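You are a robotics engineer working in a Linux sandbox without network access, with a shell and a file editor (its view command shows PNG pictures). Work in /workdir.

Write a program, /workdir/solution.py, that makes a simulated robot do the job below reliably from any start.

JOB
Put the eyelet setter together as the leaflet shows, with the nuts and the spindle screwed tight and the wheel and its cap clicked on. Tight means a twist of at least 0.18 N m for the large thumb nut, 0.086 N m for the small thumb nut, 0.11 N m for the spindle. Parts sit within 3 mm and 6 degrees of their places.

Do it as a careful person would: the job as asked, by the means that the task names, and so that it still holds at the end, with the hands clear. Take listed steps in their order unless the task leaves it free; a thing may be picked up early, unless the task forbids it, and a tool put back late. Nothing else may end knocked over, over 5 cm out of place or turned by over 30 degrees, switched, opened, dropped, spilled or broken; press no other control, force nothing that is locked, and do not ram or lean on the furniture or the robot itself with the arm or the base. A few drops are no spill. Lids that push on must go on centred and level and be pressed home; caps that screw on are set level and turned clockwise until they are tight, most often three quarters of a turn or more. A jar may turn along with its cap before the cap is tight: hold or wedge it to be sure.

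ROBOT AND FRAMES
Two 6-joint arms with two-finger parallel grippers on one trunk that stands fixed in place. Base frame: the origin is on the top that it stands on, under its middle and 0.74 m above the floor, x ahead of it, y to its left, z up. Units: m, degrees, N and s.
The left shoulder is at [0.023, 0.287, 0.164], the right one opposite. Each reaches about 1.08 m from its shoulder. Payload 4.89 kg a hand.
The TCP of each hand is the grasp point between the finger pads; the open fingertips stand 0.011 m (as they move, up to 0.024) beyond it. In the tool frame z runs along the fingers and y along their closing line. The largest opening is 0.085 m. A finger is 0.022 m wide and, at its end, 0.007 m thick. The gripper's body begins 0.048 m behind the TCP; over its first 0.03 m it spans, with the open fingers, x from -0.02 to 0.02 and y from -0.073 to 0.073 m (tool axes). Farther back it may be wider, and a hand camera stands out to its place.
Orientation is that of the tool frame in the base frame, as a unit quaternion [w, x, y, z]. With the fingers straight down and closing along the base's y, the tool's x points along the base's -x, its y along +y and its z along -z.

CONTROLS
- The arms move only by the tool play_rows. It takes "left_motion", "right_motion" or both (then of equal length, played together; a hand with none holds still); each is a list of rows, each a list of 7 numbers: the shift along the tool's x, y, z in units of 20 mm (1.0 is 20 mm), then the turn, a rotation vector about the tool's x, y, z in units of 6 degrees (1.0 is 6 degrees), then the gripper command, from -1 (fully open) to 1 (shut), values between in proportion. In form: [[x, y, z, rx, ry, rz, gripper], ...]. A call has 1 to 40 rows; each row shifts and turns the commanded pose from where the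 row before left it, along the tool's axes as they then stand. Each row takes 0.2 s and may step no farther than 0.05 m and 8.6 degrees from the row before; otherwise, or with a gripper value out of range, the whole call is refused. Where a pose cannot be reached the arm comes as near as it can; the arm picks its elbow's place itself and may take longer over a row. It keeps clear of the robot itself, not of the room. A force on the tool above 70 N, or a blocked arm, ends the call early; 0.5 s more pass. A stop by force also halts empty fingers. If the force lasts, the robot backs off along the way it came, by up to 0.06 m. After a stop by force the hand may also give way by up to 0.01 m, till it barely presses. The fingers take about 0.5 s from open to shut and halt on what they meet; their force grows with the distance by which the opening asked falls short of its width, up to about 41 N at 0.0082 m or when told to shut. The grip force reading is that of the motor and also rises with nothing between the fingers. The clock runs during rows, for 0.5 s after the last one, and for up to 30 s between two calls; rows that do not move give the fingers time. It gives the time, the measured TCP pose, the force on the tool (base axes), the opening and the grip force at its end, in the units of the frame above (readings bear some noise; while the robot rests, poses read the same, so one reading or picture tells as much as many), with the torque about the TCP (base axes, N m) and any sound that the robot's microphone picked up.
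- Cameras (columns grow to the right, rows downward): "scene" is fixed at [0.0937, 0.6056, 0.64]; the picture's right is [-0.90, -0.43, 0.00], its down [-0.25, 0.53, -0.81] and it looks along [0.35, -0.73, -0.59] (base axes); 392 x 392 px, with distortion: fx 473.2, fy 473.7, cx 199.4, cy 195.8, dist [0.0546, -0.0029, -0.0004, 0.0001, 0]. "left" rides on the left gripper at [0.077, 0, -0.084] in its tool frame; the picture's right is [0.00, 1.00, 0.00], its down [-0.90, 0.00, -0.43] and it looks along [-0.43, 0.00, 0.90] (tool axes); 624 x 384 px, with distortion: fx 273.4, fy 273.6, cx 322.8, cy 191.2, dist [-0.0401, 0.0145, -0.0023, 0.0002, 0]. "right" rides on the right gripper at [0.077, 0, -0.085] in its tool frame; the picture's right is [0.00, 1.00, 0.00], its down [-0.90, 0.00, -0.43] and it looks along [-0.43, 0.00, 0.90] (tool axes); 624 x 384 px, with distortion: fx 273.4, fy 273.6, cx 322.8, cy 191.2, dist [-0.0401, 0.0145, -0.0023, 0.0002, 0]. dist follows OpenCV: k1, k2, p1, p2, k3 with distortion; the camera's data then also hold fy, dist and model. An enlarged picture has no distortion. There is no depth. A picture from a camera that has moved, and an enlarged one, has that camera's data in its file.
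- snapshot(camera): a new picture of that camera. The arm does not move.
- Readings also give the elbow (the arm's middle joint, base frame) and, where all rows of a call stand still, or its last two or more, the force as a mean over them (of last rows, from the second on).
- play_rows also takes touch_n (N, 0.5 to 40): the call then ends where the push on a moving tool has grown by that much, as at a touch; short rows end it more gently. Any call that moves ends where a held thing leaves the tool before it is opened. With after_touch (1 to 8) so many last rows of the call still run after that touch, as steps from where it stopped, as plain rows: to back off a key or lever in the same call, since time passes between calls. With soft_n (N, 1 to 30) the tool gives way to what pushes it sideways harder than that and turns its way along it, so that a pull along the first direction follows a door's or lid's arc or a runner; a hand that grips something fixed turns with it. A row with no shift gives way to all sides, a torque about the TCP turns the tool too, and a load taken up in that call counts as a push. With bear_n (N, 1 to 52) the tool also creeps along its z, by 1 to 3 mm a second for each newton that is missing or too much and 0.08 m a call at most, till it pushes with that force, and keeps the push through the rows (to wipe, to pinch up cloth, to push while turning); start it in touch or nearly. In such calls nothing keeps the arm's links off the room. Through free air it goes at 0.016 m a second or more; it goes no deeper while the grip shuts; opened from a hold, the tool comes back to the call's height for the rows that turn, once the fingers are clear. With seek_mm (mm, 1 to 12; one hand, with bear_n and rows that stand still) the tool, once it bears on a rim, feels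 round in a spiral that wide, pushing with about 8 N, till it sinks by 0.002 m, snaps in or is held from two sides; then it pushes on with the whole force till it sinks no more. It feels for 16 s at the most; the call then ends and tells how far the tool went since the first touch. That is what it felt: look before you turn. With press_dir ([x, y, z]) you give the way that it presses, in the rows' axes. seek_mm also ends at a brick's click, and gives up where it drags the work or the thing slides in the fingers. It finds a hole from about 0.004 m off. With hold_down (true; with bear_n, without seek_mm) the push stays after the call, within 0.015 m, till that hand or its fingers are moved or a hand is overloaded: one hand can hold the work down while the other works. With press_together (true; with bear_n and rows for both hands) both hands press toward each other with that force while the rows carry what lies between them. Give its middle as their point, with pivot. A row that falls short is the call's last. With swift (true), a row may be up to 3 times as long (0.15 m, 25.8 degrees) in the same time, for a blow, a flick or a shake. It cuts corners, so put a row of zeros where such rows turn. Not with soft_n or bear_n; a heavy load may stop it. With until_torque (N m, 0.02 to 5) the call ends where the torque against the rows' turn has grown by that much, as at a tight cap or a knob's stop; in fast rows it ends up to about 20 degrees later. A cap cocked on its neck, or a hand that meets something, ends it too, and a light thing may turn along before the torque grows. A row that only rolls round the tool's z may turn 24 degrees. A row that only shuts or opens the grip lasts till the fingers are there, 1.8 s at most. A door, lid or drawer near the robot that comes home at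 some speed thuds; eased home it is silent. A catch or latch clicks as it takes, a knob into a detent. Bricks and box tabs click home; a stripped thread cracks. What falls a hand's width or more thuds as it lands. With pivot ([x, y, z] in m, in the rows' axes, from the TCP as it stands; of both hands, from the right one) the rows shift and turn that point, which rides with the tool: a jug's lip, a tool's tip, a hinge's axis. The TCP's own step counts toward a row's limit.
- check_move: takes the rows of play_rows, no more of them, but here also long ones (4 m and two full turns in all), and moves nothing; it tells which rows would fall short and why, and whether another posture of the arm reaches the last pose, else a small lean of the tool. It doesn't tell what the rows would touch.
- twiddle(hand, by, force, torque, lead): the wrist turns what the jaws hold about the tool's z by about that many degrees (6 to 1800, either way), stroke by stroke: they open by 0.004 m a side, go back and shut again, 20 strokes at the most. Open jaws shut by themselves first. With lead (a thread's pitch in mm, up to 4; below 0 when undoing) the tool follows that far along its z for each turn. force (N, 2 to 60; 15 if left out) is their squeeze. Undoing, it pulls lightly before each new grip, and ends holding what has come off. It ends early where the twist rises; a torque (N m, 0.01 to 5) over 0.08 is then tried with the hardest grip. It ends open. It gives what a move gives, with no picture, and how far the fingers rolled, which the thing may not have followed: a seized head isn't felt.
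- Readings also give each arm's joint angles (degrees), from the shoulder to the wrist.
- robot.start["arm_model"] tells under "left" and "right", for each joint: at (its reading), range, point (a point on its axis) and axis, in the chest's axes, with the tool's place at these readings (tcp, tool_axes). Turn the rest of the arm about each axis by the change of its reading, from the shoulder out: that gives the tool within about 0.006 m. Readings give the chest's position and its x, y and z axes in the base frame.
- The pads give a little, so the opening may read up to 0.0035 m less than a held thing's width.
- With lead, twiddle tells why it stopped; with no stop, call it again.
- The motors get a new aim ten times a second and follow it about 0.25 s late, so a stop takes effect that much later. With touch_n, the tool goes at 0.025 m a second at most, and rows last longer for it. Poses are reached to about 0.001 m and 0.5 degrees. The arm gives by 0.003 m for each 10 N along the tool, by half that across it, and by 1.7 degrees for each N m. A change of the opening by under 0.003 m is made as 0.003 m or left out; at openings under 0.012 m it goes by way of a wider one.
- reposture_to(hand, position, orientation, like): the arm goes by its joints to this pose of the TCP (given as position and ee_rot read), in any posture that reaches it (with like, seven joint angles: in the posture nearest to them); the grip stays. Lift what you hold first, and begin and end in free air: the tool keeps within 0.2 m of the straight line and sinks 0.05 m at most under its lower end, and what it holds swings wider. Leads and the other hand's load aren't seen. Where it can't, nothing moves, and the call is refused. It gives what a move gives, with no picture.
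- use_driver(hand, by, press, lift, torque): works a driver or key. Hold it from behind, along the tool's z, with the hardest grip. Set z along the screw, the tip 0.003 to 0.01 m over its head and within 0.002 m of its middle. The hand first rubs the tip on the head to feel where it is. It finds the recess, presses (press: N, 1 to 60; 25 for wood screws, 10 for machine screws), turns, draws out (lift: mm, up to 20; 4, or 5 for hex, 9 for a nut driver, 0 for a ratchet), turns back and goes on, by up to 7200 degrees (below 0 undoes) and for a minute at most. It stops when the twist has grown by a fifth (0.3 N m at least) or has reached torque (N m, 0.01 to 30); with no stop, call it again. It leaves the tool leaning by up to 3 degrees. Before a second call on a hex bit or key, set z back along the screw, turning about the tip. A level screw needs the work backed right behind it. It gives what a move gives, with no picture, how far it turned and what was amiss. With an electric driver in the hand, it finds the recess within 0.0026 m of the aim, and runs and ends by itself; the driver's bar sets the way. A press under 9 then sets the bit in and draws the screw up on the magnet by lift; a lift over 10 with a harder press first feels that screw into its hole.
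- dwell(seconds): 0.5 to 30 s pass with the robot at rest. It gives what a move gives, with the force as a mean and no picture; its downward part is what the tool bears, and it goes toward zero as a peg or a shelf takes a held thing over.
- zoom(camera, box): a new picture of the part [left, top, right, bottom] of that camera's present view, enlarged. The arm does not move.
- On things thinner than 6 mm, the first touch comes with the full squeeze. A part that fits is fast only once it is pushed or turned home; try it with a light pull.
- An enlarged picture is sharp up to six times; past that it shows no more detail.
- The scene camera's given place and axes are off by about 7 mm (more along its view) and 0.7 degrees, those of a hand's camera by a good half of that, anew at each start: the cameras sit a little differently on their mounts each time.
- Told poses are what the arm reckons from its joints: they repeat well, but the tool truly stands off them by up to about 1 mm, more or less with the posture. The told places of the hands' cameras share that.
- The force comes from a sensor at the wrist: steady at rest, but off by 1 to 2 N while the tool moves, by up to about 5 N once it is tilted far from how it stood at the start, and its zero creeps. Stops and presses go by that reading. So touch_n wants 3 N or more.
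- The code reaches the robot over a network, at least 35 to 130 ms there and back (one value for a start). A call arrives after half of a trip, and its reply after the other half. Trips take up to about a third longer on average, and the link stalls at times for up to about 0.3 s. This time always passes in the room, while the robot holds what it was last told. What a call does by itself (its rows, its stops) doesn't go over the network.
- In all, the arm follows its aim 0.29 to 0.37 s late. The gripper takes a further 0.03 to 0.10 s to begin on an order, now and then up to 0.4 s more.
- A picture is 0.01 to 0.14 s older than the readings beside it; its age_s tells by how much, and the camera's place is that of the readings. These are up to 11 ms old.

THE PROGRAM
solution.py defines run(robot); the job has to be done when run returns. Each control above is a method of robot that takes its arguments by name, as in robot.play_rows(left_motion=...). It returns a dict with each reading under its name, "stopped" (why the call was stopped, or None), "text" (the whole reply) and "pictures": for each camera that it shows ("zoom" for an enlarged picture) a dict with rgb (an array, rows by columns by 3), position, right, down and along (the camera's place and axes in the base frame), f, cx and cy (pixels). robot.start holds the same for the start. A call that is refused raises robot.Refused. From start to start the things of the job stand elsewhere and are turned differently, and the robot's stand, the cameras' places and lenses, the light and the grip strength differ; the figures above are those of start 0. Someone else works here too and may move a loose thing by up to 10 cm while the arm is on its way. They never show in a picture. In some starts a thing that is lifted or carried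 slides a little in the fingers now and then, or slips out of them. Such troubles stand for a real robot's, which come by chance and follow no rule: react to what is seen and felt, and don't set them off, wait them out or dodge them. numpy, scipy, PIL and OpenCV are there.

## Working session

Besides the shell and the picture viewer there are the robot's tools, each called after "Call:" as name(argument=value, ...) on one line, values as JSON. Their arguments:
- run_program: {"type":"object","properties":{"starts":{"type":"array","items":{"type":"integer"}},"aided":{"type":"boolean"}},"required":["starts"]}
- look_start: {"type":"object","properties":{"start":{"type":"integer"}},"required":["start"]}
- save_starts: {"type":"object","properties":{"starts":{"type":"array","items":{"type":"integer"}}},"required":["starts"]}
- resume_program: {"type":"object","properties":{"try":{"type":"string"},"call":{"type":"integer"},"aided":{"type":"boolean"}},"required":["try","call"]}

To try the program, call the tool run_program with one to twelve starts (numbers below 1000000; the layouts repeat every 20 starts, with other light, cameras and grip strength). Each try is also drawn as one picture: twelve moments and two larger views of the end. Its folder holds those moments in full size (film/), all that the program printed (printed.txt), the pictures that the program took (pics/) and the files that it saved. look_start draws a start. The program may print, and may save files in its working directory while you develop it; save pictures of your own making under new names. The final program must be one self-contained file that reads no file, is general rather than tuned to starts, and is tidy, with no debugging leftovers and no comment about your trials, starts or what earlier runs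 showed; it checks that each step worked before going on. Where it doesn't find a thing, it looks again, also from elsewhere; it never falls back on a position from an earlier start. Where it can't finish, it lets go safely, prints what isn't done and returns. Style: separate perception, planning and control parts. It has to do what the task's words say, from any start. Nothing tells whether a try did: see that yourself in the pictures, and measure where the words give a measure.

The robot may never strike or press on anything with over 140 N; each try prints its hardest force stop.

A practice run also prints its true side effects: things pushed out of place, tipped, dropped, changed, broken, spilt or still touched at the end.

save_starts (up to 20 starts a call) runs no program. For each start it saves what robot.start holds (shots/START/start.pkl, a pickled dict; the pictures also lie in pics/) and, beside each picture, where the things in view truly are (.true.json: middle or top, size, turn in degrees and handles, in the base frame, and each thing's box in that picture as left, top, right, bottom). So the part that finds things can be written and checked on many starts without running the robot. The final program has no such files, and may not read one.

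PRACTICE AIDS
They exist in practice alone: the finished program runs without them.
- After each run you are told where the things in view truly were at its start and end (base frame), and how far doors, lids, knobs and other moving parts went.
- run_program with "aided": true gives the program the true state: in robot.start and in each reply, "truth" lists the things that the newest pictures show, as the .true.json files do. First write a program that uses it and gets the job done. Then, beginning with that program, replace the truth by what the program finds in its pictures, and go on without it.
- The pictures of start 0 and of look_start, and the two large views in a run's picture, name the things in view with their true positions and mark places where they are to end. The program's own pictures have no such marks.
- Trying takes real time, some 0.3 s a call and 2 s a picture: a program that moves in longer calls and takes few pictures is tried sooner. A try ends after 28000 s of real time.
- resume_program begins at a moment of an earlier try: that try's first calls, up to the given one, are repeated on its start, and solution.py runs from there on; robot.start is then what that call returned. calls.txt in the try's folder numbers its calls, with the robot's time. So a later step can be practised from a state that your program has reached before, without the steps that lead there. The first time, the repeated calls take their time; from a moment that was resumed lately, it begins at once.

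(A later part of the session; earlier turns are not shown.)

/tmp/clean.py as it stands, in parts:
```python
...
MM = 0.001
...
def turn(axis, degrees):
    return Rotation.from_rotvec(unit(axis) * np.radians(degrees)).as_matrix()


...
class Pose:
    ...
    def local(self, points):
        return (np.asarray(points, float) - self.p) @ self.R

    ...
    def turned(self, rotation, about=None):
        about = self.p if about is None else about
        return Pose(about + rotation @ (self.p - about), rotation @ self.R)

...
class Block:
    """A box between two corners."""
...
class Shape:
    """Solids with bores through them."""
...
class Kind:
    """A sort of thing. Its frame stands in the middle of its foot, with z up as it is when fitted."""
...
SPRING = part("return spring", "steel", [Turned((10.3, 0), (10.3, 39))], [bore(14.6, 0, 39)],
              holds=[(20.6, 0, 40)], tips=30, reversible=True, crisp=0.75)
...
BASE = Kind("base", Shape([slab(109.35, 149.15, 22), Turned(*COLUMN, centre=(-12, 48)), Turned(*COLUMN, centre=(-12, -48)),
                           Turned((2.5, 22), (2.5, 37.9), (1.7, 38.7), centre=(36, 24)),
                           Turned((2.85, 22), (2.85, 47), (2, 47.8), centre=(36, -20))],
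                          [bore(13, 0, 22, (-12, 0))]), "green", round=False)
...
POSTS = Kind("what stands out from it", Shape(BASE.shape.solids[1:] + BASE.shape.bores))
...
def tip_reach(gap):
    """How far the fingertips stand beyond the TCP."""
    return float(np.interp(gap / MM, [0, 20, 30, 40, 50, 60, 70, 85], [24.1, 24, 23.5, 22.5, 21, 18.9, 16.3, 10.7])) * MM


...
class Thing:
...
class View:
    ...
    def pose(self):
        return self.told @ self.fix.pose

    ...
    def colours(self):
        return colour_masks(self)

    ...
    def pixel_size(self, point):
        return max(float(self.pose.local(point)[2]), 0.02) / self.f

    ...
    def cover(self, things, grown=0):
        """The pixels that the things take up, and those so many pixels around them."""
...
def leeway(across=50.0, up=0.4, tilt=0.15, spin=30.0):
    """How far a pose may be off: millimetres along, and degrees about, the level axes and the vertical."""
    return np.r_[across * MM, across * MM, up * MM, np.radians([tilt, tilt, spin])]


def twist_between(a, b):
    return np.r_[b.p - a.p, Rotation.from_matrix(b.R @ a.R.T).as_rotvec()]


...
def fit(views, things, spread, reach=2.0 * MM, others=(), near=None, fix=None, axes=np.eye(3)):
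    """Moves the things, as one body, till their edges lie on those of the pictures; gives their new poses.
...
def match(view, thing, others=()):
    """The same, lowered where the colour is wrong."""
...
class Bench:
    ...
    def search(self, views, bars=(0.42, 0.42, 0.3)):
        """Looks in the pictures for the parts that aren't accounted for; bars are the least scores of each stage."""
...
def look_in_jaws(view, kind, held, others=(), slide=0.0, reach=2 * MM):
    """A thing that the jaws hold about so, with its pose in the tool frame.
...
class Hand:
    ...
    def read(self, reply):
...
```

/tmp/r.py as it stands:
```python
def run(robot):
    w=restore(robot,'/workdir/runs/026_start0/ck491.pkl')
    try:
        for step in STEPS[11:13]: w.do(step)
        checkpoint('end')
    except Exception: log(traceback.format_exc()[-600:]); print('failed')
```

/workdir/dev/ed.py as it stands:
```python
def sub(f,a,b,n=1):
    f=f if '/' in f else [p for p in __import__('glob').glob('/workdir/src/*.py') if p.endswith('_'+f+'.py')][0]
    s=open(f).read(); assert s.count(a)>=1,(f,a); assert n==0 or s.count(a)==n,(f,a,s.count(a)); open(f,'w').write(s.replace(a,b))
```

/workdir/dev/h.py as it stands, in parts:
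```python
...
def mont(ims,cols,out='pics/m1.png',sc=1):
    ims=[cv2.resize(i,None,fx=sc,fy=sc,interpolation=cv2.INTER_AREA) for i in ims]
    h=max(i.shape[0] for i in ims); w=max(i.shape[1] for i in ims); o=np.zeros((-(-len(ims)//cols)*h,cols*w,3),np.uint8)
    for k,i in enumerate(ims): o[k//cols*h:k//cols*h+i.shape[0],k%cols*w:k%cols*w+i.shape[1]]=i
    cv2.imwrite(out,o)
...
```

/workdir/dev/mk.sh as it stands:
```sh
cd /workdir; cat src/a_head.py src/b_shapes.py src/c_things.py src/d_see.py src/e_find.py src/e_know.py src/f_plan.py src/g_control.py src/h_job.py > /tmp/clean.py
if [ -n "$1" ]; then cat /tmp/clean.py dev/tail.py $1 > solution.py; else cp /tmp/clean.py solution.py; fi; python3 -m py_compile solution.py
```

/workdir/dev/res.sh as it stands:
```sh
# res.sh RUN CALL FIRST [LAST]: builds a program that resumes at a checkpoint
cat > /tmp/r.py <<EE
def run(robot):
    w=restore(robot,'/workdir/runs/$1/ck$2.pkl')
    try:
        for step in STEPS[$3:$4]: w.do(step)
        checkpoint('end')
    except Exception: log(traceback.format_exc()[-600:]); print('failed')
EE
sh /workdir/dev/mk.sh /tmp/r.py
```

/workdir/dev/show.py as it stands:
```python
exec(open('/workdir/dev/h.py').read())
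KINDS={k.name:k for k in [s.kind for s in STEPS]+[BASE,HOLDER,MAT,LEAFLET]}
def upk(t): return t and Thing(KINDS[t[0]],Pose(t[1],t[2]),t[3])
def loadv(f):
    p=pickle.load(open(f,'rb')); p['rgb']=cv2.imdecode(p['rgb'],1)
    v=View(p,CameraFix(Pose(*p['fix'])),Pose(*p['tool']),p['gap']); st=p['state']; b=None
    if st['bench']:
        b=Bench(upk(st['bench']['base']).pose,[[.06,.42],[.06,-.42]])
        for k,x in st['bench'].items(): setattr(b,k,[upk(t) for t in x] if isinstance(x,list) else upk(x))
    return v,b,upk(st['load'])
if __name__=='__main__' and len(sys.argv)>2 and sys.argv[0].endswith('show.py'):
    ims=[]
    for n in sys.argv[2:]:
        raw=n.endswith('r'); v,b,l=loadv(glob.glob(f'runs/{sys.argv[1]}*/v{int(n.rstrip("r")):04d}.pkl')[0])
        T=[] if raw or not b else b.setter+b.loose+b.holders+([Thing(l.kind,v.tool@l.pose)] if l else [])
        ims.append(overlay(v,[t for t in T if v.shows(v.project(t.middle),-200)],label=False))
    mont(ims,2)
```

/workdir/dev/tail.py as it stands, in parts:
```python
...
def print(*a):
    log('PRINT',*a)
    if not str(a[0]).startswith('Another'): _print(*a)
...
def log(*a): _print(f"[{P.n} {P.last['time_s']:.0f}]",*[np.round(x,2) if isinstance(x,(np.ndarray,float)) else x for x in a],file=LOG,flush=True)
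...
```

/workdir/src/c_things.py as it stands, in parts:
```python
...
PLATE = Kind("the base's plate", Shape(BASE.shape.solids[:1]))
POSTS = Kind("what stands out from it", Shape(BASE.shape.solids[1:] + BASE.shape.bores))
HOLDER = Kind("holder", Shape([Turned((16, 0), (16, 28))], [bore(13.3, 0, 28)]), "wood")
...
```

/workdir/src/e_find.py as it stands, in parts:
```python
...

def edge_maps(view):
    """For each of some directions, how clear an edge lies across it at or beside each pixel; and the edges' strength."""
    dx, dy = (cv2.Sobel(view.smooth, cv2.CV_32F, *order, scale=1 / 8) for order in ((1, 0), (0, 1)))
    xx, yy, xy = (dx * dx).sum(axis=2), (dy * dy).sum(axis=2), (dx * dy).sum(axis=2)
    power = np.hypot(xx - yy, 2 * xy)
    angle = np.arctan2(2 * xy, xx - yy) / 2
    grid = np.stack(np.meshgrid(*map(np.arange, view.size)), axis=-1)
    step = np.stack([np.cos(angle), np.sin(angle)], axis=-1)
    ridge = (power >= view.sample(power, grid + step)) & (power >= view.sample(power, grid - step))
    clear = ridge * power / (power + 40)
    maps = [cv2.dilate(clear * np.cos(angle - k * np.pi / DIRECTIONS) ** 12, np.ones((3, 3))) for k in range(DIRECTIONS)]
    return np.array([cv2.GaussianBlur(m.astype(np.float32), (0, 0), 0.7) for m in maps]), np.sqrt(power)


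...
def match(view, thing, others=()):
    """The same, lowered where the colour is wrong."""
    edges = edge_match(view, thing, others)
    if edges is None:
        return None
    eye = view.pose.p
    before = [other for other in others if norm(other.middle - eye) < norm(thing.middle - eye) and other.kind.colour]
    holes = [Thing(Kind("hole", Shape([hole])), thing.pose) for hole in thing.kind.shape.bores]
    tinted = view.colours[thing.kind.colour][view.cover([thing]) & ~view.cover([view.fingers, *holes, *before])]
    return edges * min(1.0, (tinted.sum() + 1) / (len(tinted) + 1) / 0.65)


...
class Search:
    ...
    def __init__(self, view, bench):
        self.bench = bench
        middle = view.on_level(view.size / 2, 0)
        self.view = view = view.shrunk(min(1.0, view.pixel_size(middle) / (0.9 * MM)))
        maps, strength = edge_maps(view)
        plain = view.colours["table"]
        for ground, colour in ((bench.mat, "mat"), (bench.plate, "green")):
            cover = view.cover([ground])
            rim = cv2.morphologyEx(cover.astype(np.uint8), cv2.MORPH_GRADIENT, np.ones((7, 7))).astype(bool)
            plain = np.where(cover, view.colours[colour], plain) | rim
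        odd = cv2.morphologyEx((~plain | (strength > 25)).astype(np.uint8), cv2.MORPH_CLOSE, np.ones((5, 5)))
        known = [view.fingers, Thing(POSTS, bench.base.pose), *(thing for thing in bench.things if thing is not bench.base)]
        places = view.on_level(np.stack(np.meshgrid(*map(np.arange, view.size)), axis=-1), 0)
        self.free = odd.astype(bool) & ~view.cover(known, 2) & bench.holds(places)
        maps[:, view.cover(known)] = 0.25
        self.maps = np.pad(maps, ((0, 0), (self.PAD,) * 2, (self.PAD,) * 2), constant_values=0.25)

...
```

```bash
cd /workdir && export OMP_NUM_THREADS=1 && python3 - <<'E'
exec(open('/workdir/dev/ed.py').read())
sub('find','''    tinted = view.colours[thing.kind.colour][view.cover([thing]) & ~view.cover([view.fingers, *holes, *before])]
    return edges * min(1.0, (tinted.sum() + 1) / (len(tinted) + 1) / 0.65)
''','''    face = view.cover([thing]) & ~view.cover([view.fingers, *holes, *before])
    if not face.any():
        return edges
    if thing.kind is SPRING and 45 < thing.pose.tilt < 135:
        edges *= np.interp(coil_mask(view, thing.middle)[face].mean(), [0.65, 0.9], [0.5, 1.1])
    return edges * min(1.0, view.colours[thing.kind.colour][face].mean() / 0.65)
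''')
sub('find','''def edge_maps(view):''','''def coil_mask(view, point):
    """Where light and dark alternate as they do on the coils of a spring at that point."""
    value = view.smooth.max(axis=2)
    window = np.ones((2 * int(2.5 * MM / view.pixel_size(point)) + 3,) * 2)
    return cv2.erode(value, window) < 0.7 * cv2.dilate(value, window)


def edge_maps(view):''')
sub('find','"""The same, lowered where the colour is wrong."""','"""The same, lowered where the colour or the texture is wrong."""')
E
cat dev/h.py | head -40; sh dev/mk.sh dev/none.py; grep -n "search\|around\|close" runs/033_start62/log.txt | sed -n 1,60p | cut -c1-200
```

```text
import sys,pickle,glob,json,time,os
os.chdir('/workdir')
for f in sorted(glob.glob('src/[a-f]_*.py')): exec(compile(open(f).read(),f,'exec'))
def rundir(n): return glob.glob(f'runs/01[23]_start{n}')[0]
def load(f,fix=None):
    p=pickle.load(open(f,'rb')); return View(p,fix or CameraFix(),Pose(*p['tool']),p['gap'])
def truth(n):
    out=[]
    L=[pickle.load(open(rundir(n)+'/'+k,'rb')) for k in ('truth2.pkl','truth.pkl')]
    for f in glob.glob(f'shots/{n%20}/pics/*.true.json'):
        d=json.load(open(f)); L.append(d if isinstance(d,list) else d['things'])
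    for l in L:
        for t in l or []:
            if not any(o['name']==t['name'] and norm(np.subtract(o['centre'],t['centre']))<0.005 for o in out): out.append(t)
    return out
def overlay(v,things,sc=1.,others=(),label=True):
    im=cv2.resize(v.rgb[:,:,::-1].copy(),None,fx=sc,fy=sc,interpolation=cv2.INTER_CUBIC)
    for t in things:
        P,_=v.outline(t,[*things,*others])
        for u in v.project(t.pose.at(P)): cv2.circle(im,tuple(np.round((u+.5)*sc-.5).astype(int)),0 if sc<1.5 else 1,(255,0,255),-1)
        if len(P) and label: cv2.putText(im,f'{t.kind.name.split()[-1]} {t.score:.2f}',tuple((v.project(t.middle)*sc+[8,-14]).astype(int)),0,0.4,(0,0,0),1)
    return im
def mont(ims,cols,out='pics/m1.png',sc=1):
    ims=[cv2.resize(i,None,fx=sc,fy=sc,interpolation=cv2.INTER_AREA) for i in ims]
    h=max(i.shape[0] for i in ims); w=max(i.shape[1] for i in ims); o=np.zeros((-(-len(ims)//cols)*h,cols*w,3),np.uint8)
    for k,i in enumerate(ims): o[k//cols*h:k//cols*h+i.shape[0],k%cols*w:k%cols*w+i.shape[1]]=i
    cv2.imwrite(out,o)
NAMES={k.name:k for k in (FENCE,DIE,SPRING,BUFFER,RAM,PUNCH,YOKE,LARGE_NUT,SMALL_NUT,SPINDLE,WHEEL,CAP)}
def tiles(n):
    C=pickle.load(open('dev/cal.pkl','rb')); out=[]
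    for side in 'lr':
        c=C[n,side]; fix=CameraFix(Pose(c[0],c[1])); out+=[load(f,fix) for f in sorted(glob.glob(f'{rundir(n)}/t{side}[0-9]*.pkl'))]
    return out,Thing(BASE,Pose(c[2],c[3]))
3:[45 53] search: missing [] holders 3 new [('fence', 0.89, 0), ('nut', 0.74, 0), ('spring', 0.84, 0), ('spring', 0.83, 0), ('plate', 0.7, 0), ('buffer', 0.71, 0), ('buffer', 0.76, 0), ('punch', 0.72,
5:[49 72]  close cloth fence 0.91 [261.1  46.4   8.9] t0.0 y9 moved [ 0.2   0.8  -0.01]
14:[71 103]  close lower die 0.63 [480.2 195.3  20.9] t0.0 y0 moved [-0.22 -0.04 -0.01]
23:[93 132]  close small thumb nut 0.73 [291.1 158.4   9. ] t0.0 y-0 moved [ 0.03 -0.04  0.01]
51:[171 303]  close return spring 0.12 [300.   91.5   9. ] t0.2 y-0 moved [ 4.   -0.57 -0.  ]
52:[180 312] search: missing [] holders 3 new [('spring', 0.6, 86)]
53:[180 312]  around ('[216.  140.9  16.8] t85.9 y-99', 0.6)
54:[183 317]  close return spring 0.45 [216.8 138.8  16.8] t85.9 y-98 moved [ 1.06 -1.72 -0.01]
55:[192 326] search: missing [] holders 3 new [('spring', 0.56, 90)]
56:[192 326]  around ('[210.1 120.   17.6] t89.6 y14', 0.56)
60:[202 341]  close return spring 0.3 [208.2 122.   17.6] t89.6 y15 moved [-1.93  2.32 -0.  ]
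61:[211 350] search: missing [] holders 3 new [('spring', 0.6, 89)]
62:[211 350]  around ('[209.9 119.5  17.5] t89.2 y-9', 0.6)
66:[221 365]  close return spring 0.29 [208.5 119.9  17.5] t89.2 y-7 moved [-1.43  1.15 -0.  ]
67:[230 374] search: missing [] holders 3 new [('spring', 0.57, 89)]
68:[230 374]  around ('[210.  118.8  19.7] t89.3 y-39', 0.57)
72:[240 389]  close return spring 0.29 [208.1 118.9  19.7] t89.3 y-39 moved [-1.94  0.06 -0.  ]
73:[249 398] search: missing [] holders 3 new [('spring', 0.58, 89)]
74:[249 398]  around ('[210.2 119.6  17.5] t89.4 y-5', 0.58)
78:[259 413]  close return spring 0.4 [208.3 123.7  17.5] t89.3 y-6 moved [-1.9   4.03  0.  ]
79:[268 422] search: missing [] holders 3 new [('spring', 0.59, 89)]
80:[268 422]  around ('[210.  118.8  19.8] t89.3 y1', 0.59)
84:[278 437]  close return spring 0.34 [208.3 115.6  19.8] t89.3 y1 moved [-1.68 -2.93  0.  ]
85:[287 446] search: missing [] holders 3 new [('spring', 0.59, 89)]
86:[287 446]  around ('[210.1 119.5  16.9] t89.1 y3', 0.59)
90:[297 462]  close return spring 0.38 [208.4 122.   16.9] t89.1 y3 moved [-1.67  2.56  0.  ]
91:[306 470] search: missing [] holders 3 new [('spring', 0.59, 89)]
92:[306 470]  around ('[210.1 119.1  18.6] t89.4 y2', 0.59)
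96:[316 486]  close return spring 0.31 [208.2 118.9  18.6] t89.3 y1 moved [-1.99 -0.7  -0.  ]
97:[325 495] search: missing [] holders 3 new [('spring', 0.58, 89)]
98:[325 495]  around ('[210.  119.2  18.5] t89.3 y6', 0.58)
```

```bash
cd /workdir && export OMP_NUM_THREADS=1 && cat > /tmp/t.py <<'E'
exec(open('/workdir/dev/show.py').read())
R='runs/033_start62/v%04d.pkl'
fs=sorted(int(f[-8:-4]) for f in glob.glob('runs/033_start62/v*.pkl'))
print([n for n in fs if n>168][:30])
for trio in ((174,177,180),(186,189,192),(205,208,211),(224,227,230),(243,246,249),(262,265,268)):
    L=[loadv(R%n) for n in trio]; b=L[-1][1]; views=[l[0] for l in L]
    before=list(b.loose)
    b.search(views,(.5,.48,.48))
    for t in b.loose:
        if t not in before:
            p=fit(views,[t],leeway(5,3,10,10),2*MM,b.things)[0]; t2=Thing(t.kind,p)
            print(trio,t.kind.name,round(t.score,2),np.round(t.middle/MM),np.round(t.pose.axis,2),'->',np.round(t2.middle/MM),np.round(p.axis,2),[round(match(v,t2,b.things) or 0,2) for v in views])
    if len(before)==len(b.loose): print(trio,'none')
E
python3 /tmp/t.py
```

```text
[171, 174, 177, 180, 183, 186, 189, 192, 202, 205, 208, 211, 221, 224, 227, 230, 240, 243, 246, 249, 259, 262, 265, 268, 278, 281, 284, 287, 297, 300]
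(174, 177, 180) return spring 0.65 [232. 131.  17.] [ 0.83 -0.55  0.08] -> [232. 130.  18.] [ 0.83 -0.55  0.07] [0, np.float64(0.68), np.float64(0.64)]
(186, 189, 192) return spring 0.54 [233. 129.  17.] [-0.84  0.54  0.03] -> [233. 129.  18.] [-0.84  0.54  0.05] [np.float64(0.56), np.float64(0.41), np.float64(0.43)]
(205, 208, 211) return spring 0.49 [234. 129.  17.] [ 0.84 -0.54  0.06] -> [233. 130.  18.] [ 0.84 -0.53  0.07] [np.float64(0.52), np.float64(0.43), np.float64(0.49)]
(224, 227, 230) return spring 0.5 [234. 129.  17.] [ 0.84 -0.54  0.03] -> [233. 130.  19.] [ 0.84 -0.54  0.01] [np.float64(0.51), np.float64(0.48), np.float64(0.46)]
(243, 246, 249) return spring 0.49 [234. 129.  18.] [ 0.84 -0.54  0.1 ] -> [233. 129.  18.] [ 0.84 -0.53  0.09] [np.float64(0.48), np.float64(0.37), np.float64(0.52)]
(262, 265, 268) return spring 0.54 [234. 129.  17.] [ 0.84 -0.54  0.01] -> [233. 130.  17.] [ 0.84 -0.54 -0.05] [np.float64(0.46), np.float64(0.37), np.float64(0.5)]
```

```bash
cd /workdir && export OMP_NUM_THREADS=1 && sed -i 's/\[0.65, 0.9\], \[0.5, 1.1\]/[0.65, 0.9], [0.5, 1.2]/' src/e_find.py && sh dev/res.sh 033_start62 168 3 5 && ls runs/033_start62/ck* runs/033_start50/ck* runs/033_start55/ck*
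```

```text
runs/033_start50/ck58.pkl
runs/033_start55/ck162.pkl
runs/033_start55/ck191.pkl
runs/033_start55/ck224.pkl
runs/033_start55/ck246.pkl
runs/033_start55/ck280.pkl
runs/033_start55/ck342.pkl
runs/033_start55/ck384.pkl
runs/033_start55/ck45.pkl
runs/033_start55/ck70.pkl
runs/033_start55/ck93.pkl
runs/033_start62/ck168.pkl
runs/033_start62/ck45.pkl
runs/033_start62/ck68.pkl
runs/033_start62/ck90.pkl
```

Call:
resume_program(try="033_start62", call=168)

```text
start 62: the program ran to its end; ended at 505 s after 182 calls; force stops 0; side effects: none; picture: runs/037_start62/film.png
truly, at the start (base frame, m): lower die middle [0.48, 0.195, 0.037], turned -90.0 degrees; cloth fence middle [0.261, 0.046, 0.016], turned 9.0 degrees; return spring middle [0.296, 0.092, 0.029], turned -40.0 degrees; buffer middle [0.241, 0.33, 0.015], turned 26.0 degrees; return spring middle [0.443, -0.223, 0.029], turned 175.0 degrees; buffer middle [0.317, -0.051, 0.015], turned 50.0 degrees; ram plate middle [0.373, 0.299, 0.016], turned -96.0 degrees; top punch middle [0.388, -0.163, 0.028], turned -161.0 degrees; yoke middle [0.305, -0.248, 0.016], turned -87.0 degrees; large thumb nut middle [0.27, 0.263, 0.016], turned -154.0 degrees; large thumb nut middle [0.265, -0.075, 0.016], turned 90.0 degrees; small thumb nut middle [0.291, 0.158, 0.016], turned 180.0 degrees; spindle middle [0.461, -0.116, 0.022], turned 56.0 degrees; hand wheel middle [0.454, 0.335, 0.02], turned -140.0 degrees; hub cap middle [0.47, -0.014, 0.015], turned 71.0 degrees; leaflet middle [0.634, 0.06, 0.142], turned -90.0 degrees
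truly, at the end (base frame, m): lower die middle [0.368, 0.06, 0.031], turned -120.0 degrees; cloth fence middle [0.416, 0.06, 0.038], turned -90.0 degrees; return spring middle [0.367, 0.109, 0.051], turned 163.0 degrees; buffer middle [0.241, 0.33, 0.015], turned 26.0 degrees; return spring middle [0.368, 0.012, 0.051], turned -154.0 degrees; buffer middle [0.317, -0.051, 0.015], turned 50.0 degrees; ram plate middle [0.373, 0.299, 0.016], turned -96.0 degrees; top punch middle [0.388, -0.163, 0.028], turned -162.0 degrees; yoke middle [0.305, -0.248, 0.016], turned -87.0 degrees; large thumb nut middle [0.27, 0.263, 0.016], turned -154.0 degrees; large thumb nut middle [0.265, -0.075, 0.016], turned 90.0 degrees; small thumb nut middle [0.416, 0.04, 0.052], turned -78.0 degrees; spindle middle [0.452, -0.11, 0.022], turned 146.0 degrees; hand wheel middle [0.454, 0.335, 0.02], turned -140.0 degrees; hub cap middle [0.47, -0.014, 0.015], turned 71.0 degrees; setter base middle [0.38, 0.06, 0.071], turned -90.0 degrees
```

```bash
cd /workdir && cut -c1-170 runs/037_start62/log.txt
```

```text
[168 300] CHECKPOINT 3 return spring
[172 304]  close return spring 0.1 [298.5  91.7   9. ] t0.2 y-0 moved [ 2.52 -0.35 -0.  ]
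[184 313] search: missing [] holders 3 new [('spring', 0.7, 86)]
[184 313]  around ('[215.7 141.1  16.4] t86.2 y32', 0.7)
[188 317]  close return spring 0.6 [217.  138.6  16.4] t86.2 y33 moved [ 1.62 -2.06 -0.01]
[200 327] search: missing [] holders 3 new [('spring', 0.59, 88)]
[200 327]  around ('[249.2 118.5  19.3] t89.9 y58', 0.59)
[206 337]   feel False l [-147.6   67.8   25.3] aim[-0.2  0.5  0.2] roll4 F[ 0.   0.2 -0.4] T[-0.04  0.03  0.  ] gap41.3/0.1
[209 340]  picked l [-147.9   68.5   45.5] aim[ 0.  -0.1  0. ] roll4 F[ 0.2 -0.3 -0.6] T[ 0.05  0.05 -0.03] gap20.4/47.0 lean 0.23
[209 340]  set_down [276.3 129.6  19.3] t89.9 y78 mat
[212 341]  inhand 0.84 was 0.78 prior off [-0.94  0.24 -0.  ]
[214 345]   feel True l [-123.1   72.8   25.6] aim[-0.   0.1  0. ] roll21 F[0.1 0.6 0.4] T[-0.08  0.05  0.  ] gap20.4/47.2
[220 350]  close return spring 0.47 [275.6 128.3  19.3] t89.9 y75 moved [-0.41 -0.22 -0.01]
[232 359] search: missing [] holders 3 new [('spring', 0.71, 84)]
[232 359]  around ('[335.7  94.9  40.9] t83.6 y90', 0.71)
[238 371]  close return spring 0.0 [332.6  94.5  40.9] t83.6 y92 moved [-3.65 -0.49 -0.  ]
[250 380] search: missing [] holders 3 new [('spring', 0.64, 88)]
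[250 380]  around ('[240.3 136.4  19.9] t91.6 y-115', 0.64)
[256 391]  close return spring 0.45 [239.9 136.4  19.9] t91.6 y-115 moved [-0.38 -0.18 -0.  ]
[268 401] search: missing [] holders 3 new [('spring', 0.7, 89)]
[268 401]  around ('[279.5 134.3  19.5] t88.9 y-160', 0.7)
[274 410]   feel False l [-129.6   73.5   27. ] aim[-0.7 -0.1 -0.1] roll-124 F[ 2.8  0.7 -2.3] T[-0.08  0.11 -0.11] gap40.8/0.1
[277 413]  picked l [-129.7   73.5   47.1] aim[-0.4 -0.1 -0.1] roll-124 F[ 2.7  0.6 -2.8] T[-0.07  0.08 -0.13] gap20.8/46.6 lean 40.13
[277 413]  set_down [259.8 140.    9. ] t0.0 y1 mat
[280 416]  inhand 0.48 was 0.43 prior off [-0.13  0.19 -0.  ]
[282 420]   feel False l [-136.5   79.3   27.5] aim[-0.2 -0.2 -0.2] roll61 F[ 3.3  1.1 -2.5] T[-0.08 -0.02 -0.16] gap20.8/47.1
[288 426]  close return spring 0.73 [260.5 140.5   9. ] t0.0 y1 moved [ 0.71  0.51 -0.01]
[293 432]   feel False l [-119.6   79.9   53.9] aim[-0.  -0.2  0.1] roll2 F[ 0.1 -0.1 -0.2] T[0.   0.03 0.01] gap41.3/0.0
[296 435]  picked l [-119.9   80.2   73.9] aim[ 0.2 -0.5  0. ] roll2 F[ 0.   0.  -0.8] T[ 0.    0.02 -0.01] gap20.4/46.7 lean 0.11
[299 438]  setter 0.76 moved [-0.04 -0.29] -0.0
[301 440]  inhand 0.92 was 0.76 prior off [0.34 0.08 0.  ] SLID [ 2.77 -0.18 -3.61] -0.79
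[304 442]  setter 0.76 moved [ 0.03 -0.08] 0.01
[306 443]  inhand 0.94 was 0.92 prior off [-3.29 -0.19  4.51]
[308 451]   feel True l [-11.2  47.2 116.6] aim[ 1.9 -0.6  0. ] roll-2 F[-0.5  0.6 -0.6] T[-0.02  0.08  0.  ] gap20.4/46.8
[309 451]  inhand 0.95 was 0.92 prior off [-3.29 -0.19  4.51] SLID [-0.36  0.38  0.85] 1.19
[311 456]   feel True l [-11.5  47.3  83. ] aim[ 1.1 -0.6  0. ] roll-3 F[-0.3  0.7 -0.8] T[0.01 0.13 0.  ] gap20.4/46.7
[312 456]  inhand 0.96 was 0.95 prior off [-2.09 -0.08  2.79]
[315 460]   round True calls 3 l [-11.3  47.7  82.1] aim[ 1.4 -0.1 -0.7] roll-3 F[-2.4 -1.  -0.2] T[-0.06  0.14  0.  ] gap20.4/46.7
[316 462]   feel False l [-12.   48.3  76.2] aim[ 0.7 -0.6 -0.8] roll-3 F[ 0.3  0.6 -0.3] T[-0.1   0.05  0.01] gap20.4/47.3
[322 466]  setter 0.7 moved [0.05 0.11] -0.01
[322 466]  examine (array([-0.1, -0.3, -0. ]), 0.7)
[322 466] CHECKPOINT 4 return spring
[328 475]  close return spring 0.78 [ 443.9 -222.4    8.8] t0.1 y-0 moved [ 0.99  0.6  -0.01]
[333 481]   feel False r [  63.5 -283.2   53.4] aim[-0.   0.   0.4] roll6 F[-0.8  0.  -0.3] T[ 0.02 -0.09  0.03] gap41.3/0.1
[336 484]  picked r [  63.6 -283.4   73.3] aim[-0.1  0.2  0.4] roll6 F[-0.6  0.7 -0.8] T[-0.1  -0.06 -0.01] gap20.8/46.7 lean 0.23
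[339 487]  setter 0.68 moved [-0.13 -0.6 ] 0.12
[341 489]  inhand 0.73 was 0.72 prior off [-0.04  0.17 -0.  ]
[344 500]   feel False r [-12.  -47.6  77.8] aim[ 0.1 -0.3 -0. ] roll5 F[-0.5  0.1 -0.4] T[-0.02 -0.05  0.02] gap20.8/46.7
[350 505]  setter 0.67 moved [ 0.05 -0.2 ] -0.05
[350 505]  examine (array([-0.1,  0.1,  0. ]), 0.82)
[350 505] CHECKPOINT end
```

```bash
cd /workdir && export OMP_NUM_THREADS=1 && ls runs/037_start62/v* | tr '\n' ' ' | sed 's/runs.037_start62.//g' && python3 dev/show.py 037_start62 220 224r 228r 232r 238 256
```

```text
v0172.pkl v0176.pkl v0180.pkl v0184.pkl v0188.pkl v0192.pkl v0196.pkl v0200.pkl v0208.pkl v0212.pkl v0220.pkl v0224.pkl v0228.pkl v0232.pkl v0238.pkl v0242.pkl v0246.pkl v0250.pkl v0256.pkl v0260.pkl v0264.pkl v0268.pkl v0276.pkl v0280.pkl v0288.pkl v0295.pkl v0299.pkl v0301.pkl v0304.pkl v0306.pkl v0309.pkl v0312.pkl v0322.pkl v0328.pkl v0335.pkl v0339.pkl v0341.pkl v0350.pkl 
```

View /workdir/pics/m1.png

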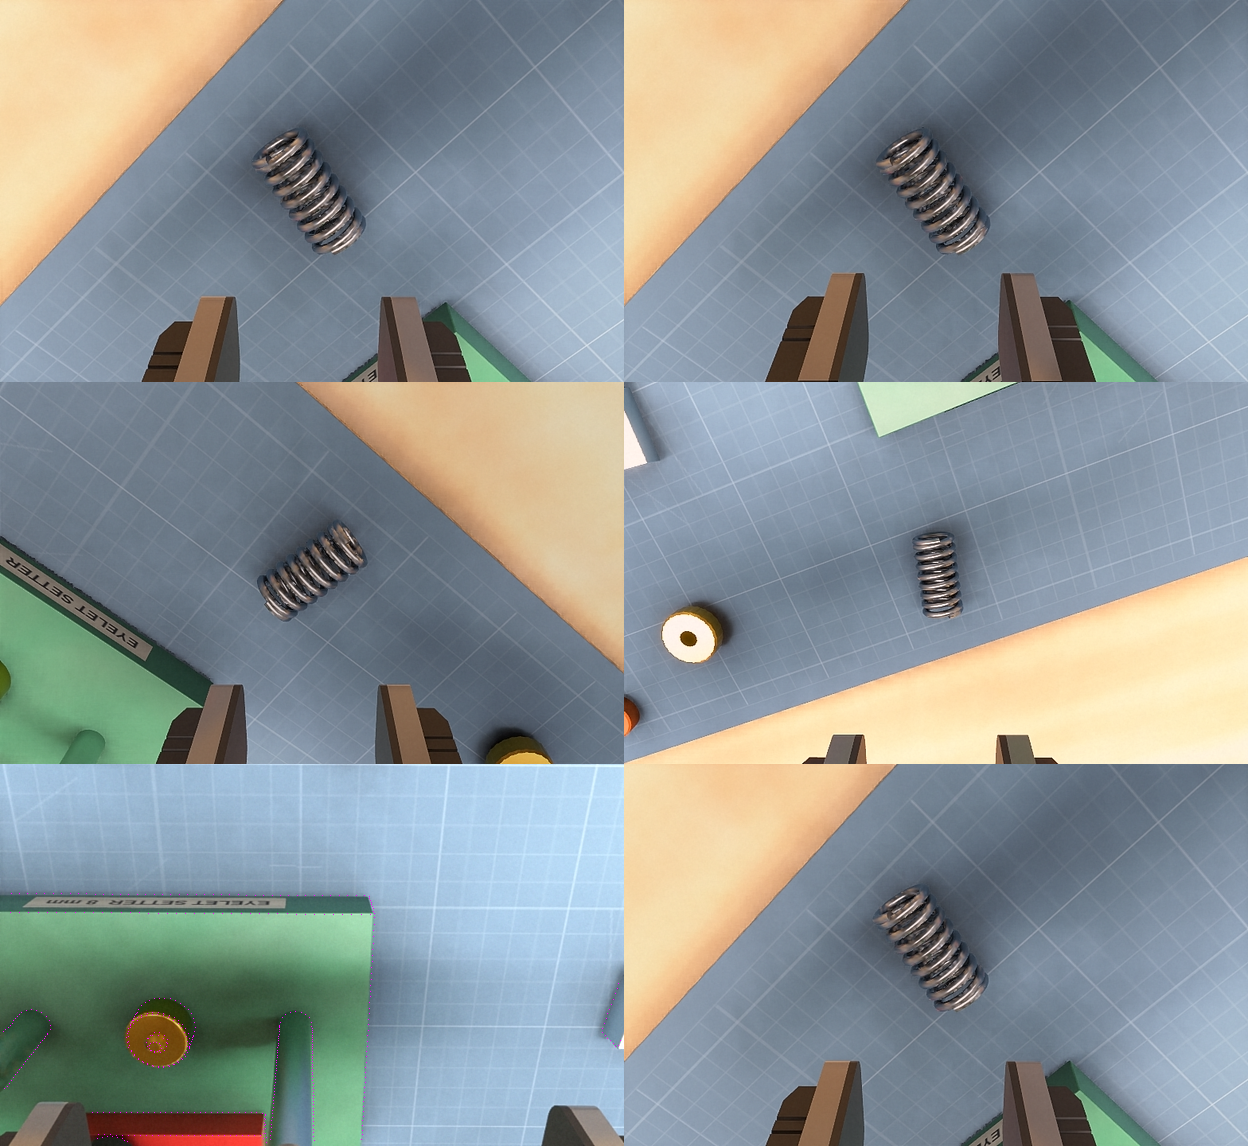

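```bash
cd /workdir && grep -H "SLID" runs/03[2-7]*/log.txt | cut -c6-170; export OMP_NUM_THREADS=1; cat > /tmp/t.py <<'E'
exec(open('/workdir/dev/show.py').read())
v,b,_=loadv('runs/037_start62/v0238.pkl')
for u in ([25,137+0],[285,141],[32,133],[283,133]):
    flat=(np.array(u,float)-v.centre)/v.f; ray=b.base.pose.R.T@(v.pose.R@np.r_[flat,1]); o=b.base.pose.local(v.pose.p)
    print(u,np.round((o+ray*(-54.7*MM-o[0])/ray[0])/MM,1))
E
python3 /tmp/t.py
```

```text
033_start52/log.txt:[196 332]  inhand 0.98 was 0.77 prior off [ 0.05 -0.05 -0.  ] SLID [ 2.96  0.2  -4.14] -4.6
033_start55/log.txt:[206 339]  inhand 0.9 was 0.82 prior off [-0.28  0.11  0.  ] SLID [0.6  0.06 0.18] 3.63
033_start55/log.txt:[456 680]  inhand 0.78 was 0.82 prior off [ 0.21  0.46 -0.  ] SLID [ 0.4  -0.13  8.72] 5.4
033_start55/log.txt:[481 718]  inhand 0.83 was 0.84 prior off [-0.04 -0.1  -0.01] SLID [0.27 0.03 3.82] 0.39
033_start63/log.txt:[356 573]  inhand 0.72 was 0.67 prior off [-0.17 -0.64  0.  ] SLID [-1.01  0.03  2.79] -3.3
037_start62/log.txt:[301 440]  inhand 0.92 was 0.76 prior off [0.34 0.08 0.  ] SLID [ 2.77 -0.18 -3.61] -0.79
037_start62/log.txt:[309 451]  inhand 0.95 was 0.92 prior off [-3.29 -0.19  4.51] SLID [-0.36  0.38  0.85] 1.19
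[25, 137] [-54.7 -48.1   9.9]
[285, 141] [-54.7  44.2  12.6]
[32, 133] [-54.7 -47.6   5. ]
[283, 133] [-54.7  43.2   2.9]
```

```bash
cd /workdir && export OMP_NUM_THREADS=1 && python3 - <<'E'
exec(open('/workdir/dev/ed.py').read())
sub('things','''POSTS = Kind("what stands out from it", Shape(BASE.shape.solids[1:] + BASE.shape.bores))''','''TRIM = Kind("its posts, hole and label", Shape([*BASE.shape.solids[1:], *BASE.shape.bores, Block((-55, -50, 2), (-54, 50, 20))]))''')
sub('find','Thing(POSTS,','Thing(TRIM,')
E
cat > /tmp/t.py <<'E'
exec(open('/workdir/dev/show.py').read())
import re
def best(view,kind,pose,width,others=()):
    starts=[pose.turned(turn(Y,a),Z*tip_reach(width)*.8) for a in (0,-12,12)]
    return [look_in_jaws(view,kind,s,others,1,r*MM) for s in starts for r in (2,7)]
for run,n in (('033_start52',196),('033_start55',206),('033_start55',456),('033_start55',481),('033_start63',356),('037_start62',301)):
    L=open(f'runs/{run}/log.txt').read().splitlines()
    pk=[int(l[1:].split()[0]) for l in L if ' picked ' in l and int(l[1:].split()[0])<n][-1]
    fs=sorted(int(f[-8:-4]) for f in glob.glob(f'runs/{run}/v*.pkl'))
    n0=max(k for k in fs if k<=pk)
    v0,_,_=loadv(f'runs/{run}/v{n0:04d}.pkl'); v1,b,l=loadv(f'runs/{run}/v{n:04d}.pkl')
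    seen=look_in_jaws(v0,l.kind,l.pose)
    print(run,n0,n,l.kind.name,round(seen.score,2),np.round((seen.middle-l.middle)/MM,1))
    for tag,v,o in (('before',v0,()),('now',v1,b.setter)):
        F=best(v,l.kind,seen.pose,l.kind.width,o)
        print('  ',tag,[(round(f.score,2),*np.round((f.middle-seen.middle)[[0,2]]/MM,1).tolist(),round(np.degrees(twist_between(seen.pose,f.pose)[4]))) for f in F])
E
python3 /tmp/t.py
```

```text
033_start52 191 196 return spring 0.77 [ 0. -0. -0.]
   before [(0.86, -0.8, 3.3, 2), (0.88, 0.6, -2.1, -6), (0.87, -0.9, -4.7, -14), (0.82, 1.1, -7.3, -16), (0.66, -1.7, 6.3, 12), (0.76, -0.9, 2.6, 3)]
   now [(0.79, -1.0, 3.2, 1), (0.8, -1.0, 3.2, 1), (0.74, -3.1, -0.3, -14), (0.8, -6.1, 5.0, -14), (0.72, -0.6, 4.5, 10), (0.8, -0.9, 3.1, 1)]
033_start55 201 206 return spring 0.82 [-0.3  0.1  0. ]
   before [(0.82, 0.5, -1.6, -1), (0.84, -0.1, -0.9, -2), (0.97, 0.8, -5.4, -12), (0.97, 0.8, -5.4, -12), (0.71, 0.2, 5.1, 11), (0.81, -0.5, 0.2, -1)]
   now [(0.86, 2.6, -3.8, 0), (0.91, 2.0, -1.4, -2), (0.85, 0.3, -4.9, -12), (0.83, 3.1, -10.7, -18), (0.69, 1.0, 4.2, 12), (0.81, 0.2, 0.4, 2)]
033_start55 393 456 yoke 0.82 [ 0.2  0.5 -0. ]
   before [(0.83, 0.1, -0.1, 0), (0.83, 0.1, -0.1, 0), (0.83, 0.1, -0.1, 0), (0.83, 0.1, -0.1, 0), (0.83, 0.1, -0.1, 0), (0.83, 0.1, -0.1, 0)]
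   now [(0.33, -1.2, 3.7, -2), (0.33, -2.0, 3.2, -5), (0.32, 3.6, -5.2, -16), (0.33, -2.1, 3.3, -5), (0.36, -3.6, 7.0, 10), (0.77, 0.5, 8.6, 6)]
033_start55 471 481 yoke 0.84 [-0.  -0.1 -0. ]
   before [(0.84, 0.1, -0.1, 0), (0.85, 0.1, -0.1, 0), (0.85, 0.1, -0.1, 0), (0.85, 0.1, -0.1, 0), (0.3, -3.6, 4.6, 7), (0.85, 0.1, -0.1, 0)]
   now [(0.83, 0.5, 3.4, 1), (0.82, 0.4, 3.6, 0), (0.82, 0.4, 3.7, 0), (0.82, 0.4, 3.6, 0), (0.21, 1.3, -2.7, 12), (0.82, 0.4, 3.6, 0)]
033_start63 286 356 top punch 0.67 [-0.2 -0.6  0. ]
   before [(0.67, -0.1, 0.2, 0), (0.66, -0.1, 0.2, 0), (0.67, -0.8, 0.6, -1), (0.66, -0.2, 0.2, 0), (0.63, 0.1, 0.0, 1), (0.68, -0.1, 0.1, 0)]
   now [(0.71, -1.2, 2.9, -3), (0.71, -1.1, 2.9, -3), (0.71, -1.2, 2.9, -3), (0.71, -1.2, 2.9, -3), (0.44, 3.0, 0.3, 8), (0.71, -1.1, 2.9, -3)]
037_start62 295 301 return spring 0.76 [0.3 0.1 0. ]
   before [(0.85, -3.6, 4.6, -2), (0.92, -2.3, 2.6, -4), (0.86, -3.6, 1.3, -12), (0.89, -4.1, 3.9, -6), (0.75, -3.0, 5.6, 6), (0.85, -3.7, 4.7, -2)]
   now [(0.86, -1.5, 1.8, -2), (0.9, 0.4, -1.2, -5), (0.8, -4.3, 2.7, -10), (0.8, -4.4, 2.9, -10), (0.66, 0.7, 1.5, 8), (0.73, 2.6, -1.4, 5)]
```

```bash
cd /workdir && export OMP_NUM_THREADS=1 && cat > /tmp/t.py <<'E'
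exec(open('/workdir/dev/show.py').read())
ims=[]
for run,a,b_ in (('033_start52',191,196),('033_start55',201,206),('037_start62',295,301)):
    for n in (a,b_):
        v,_,_=loadv(f'runs/{run}/v{n:04d}.pkl'); ims.append(v.rgb[:,:,::-1])
mont(ims,2,sc=.8)
E
python3 /tmp/t.py
```

```text
(no output)
```

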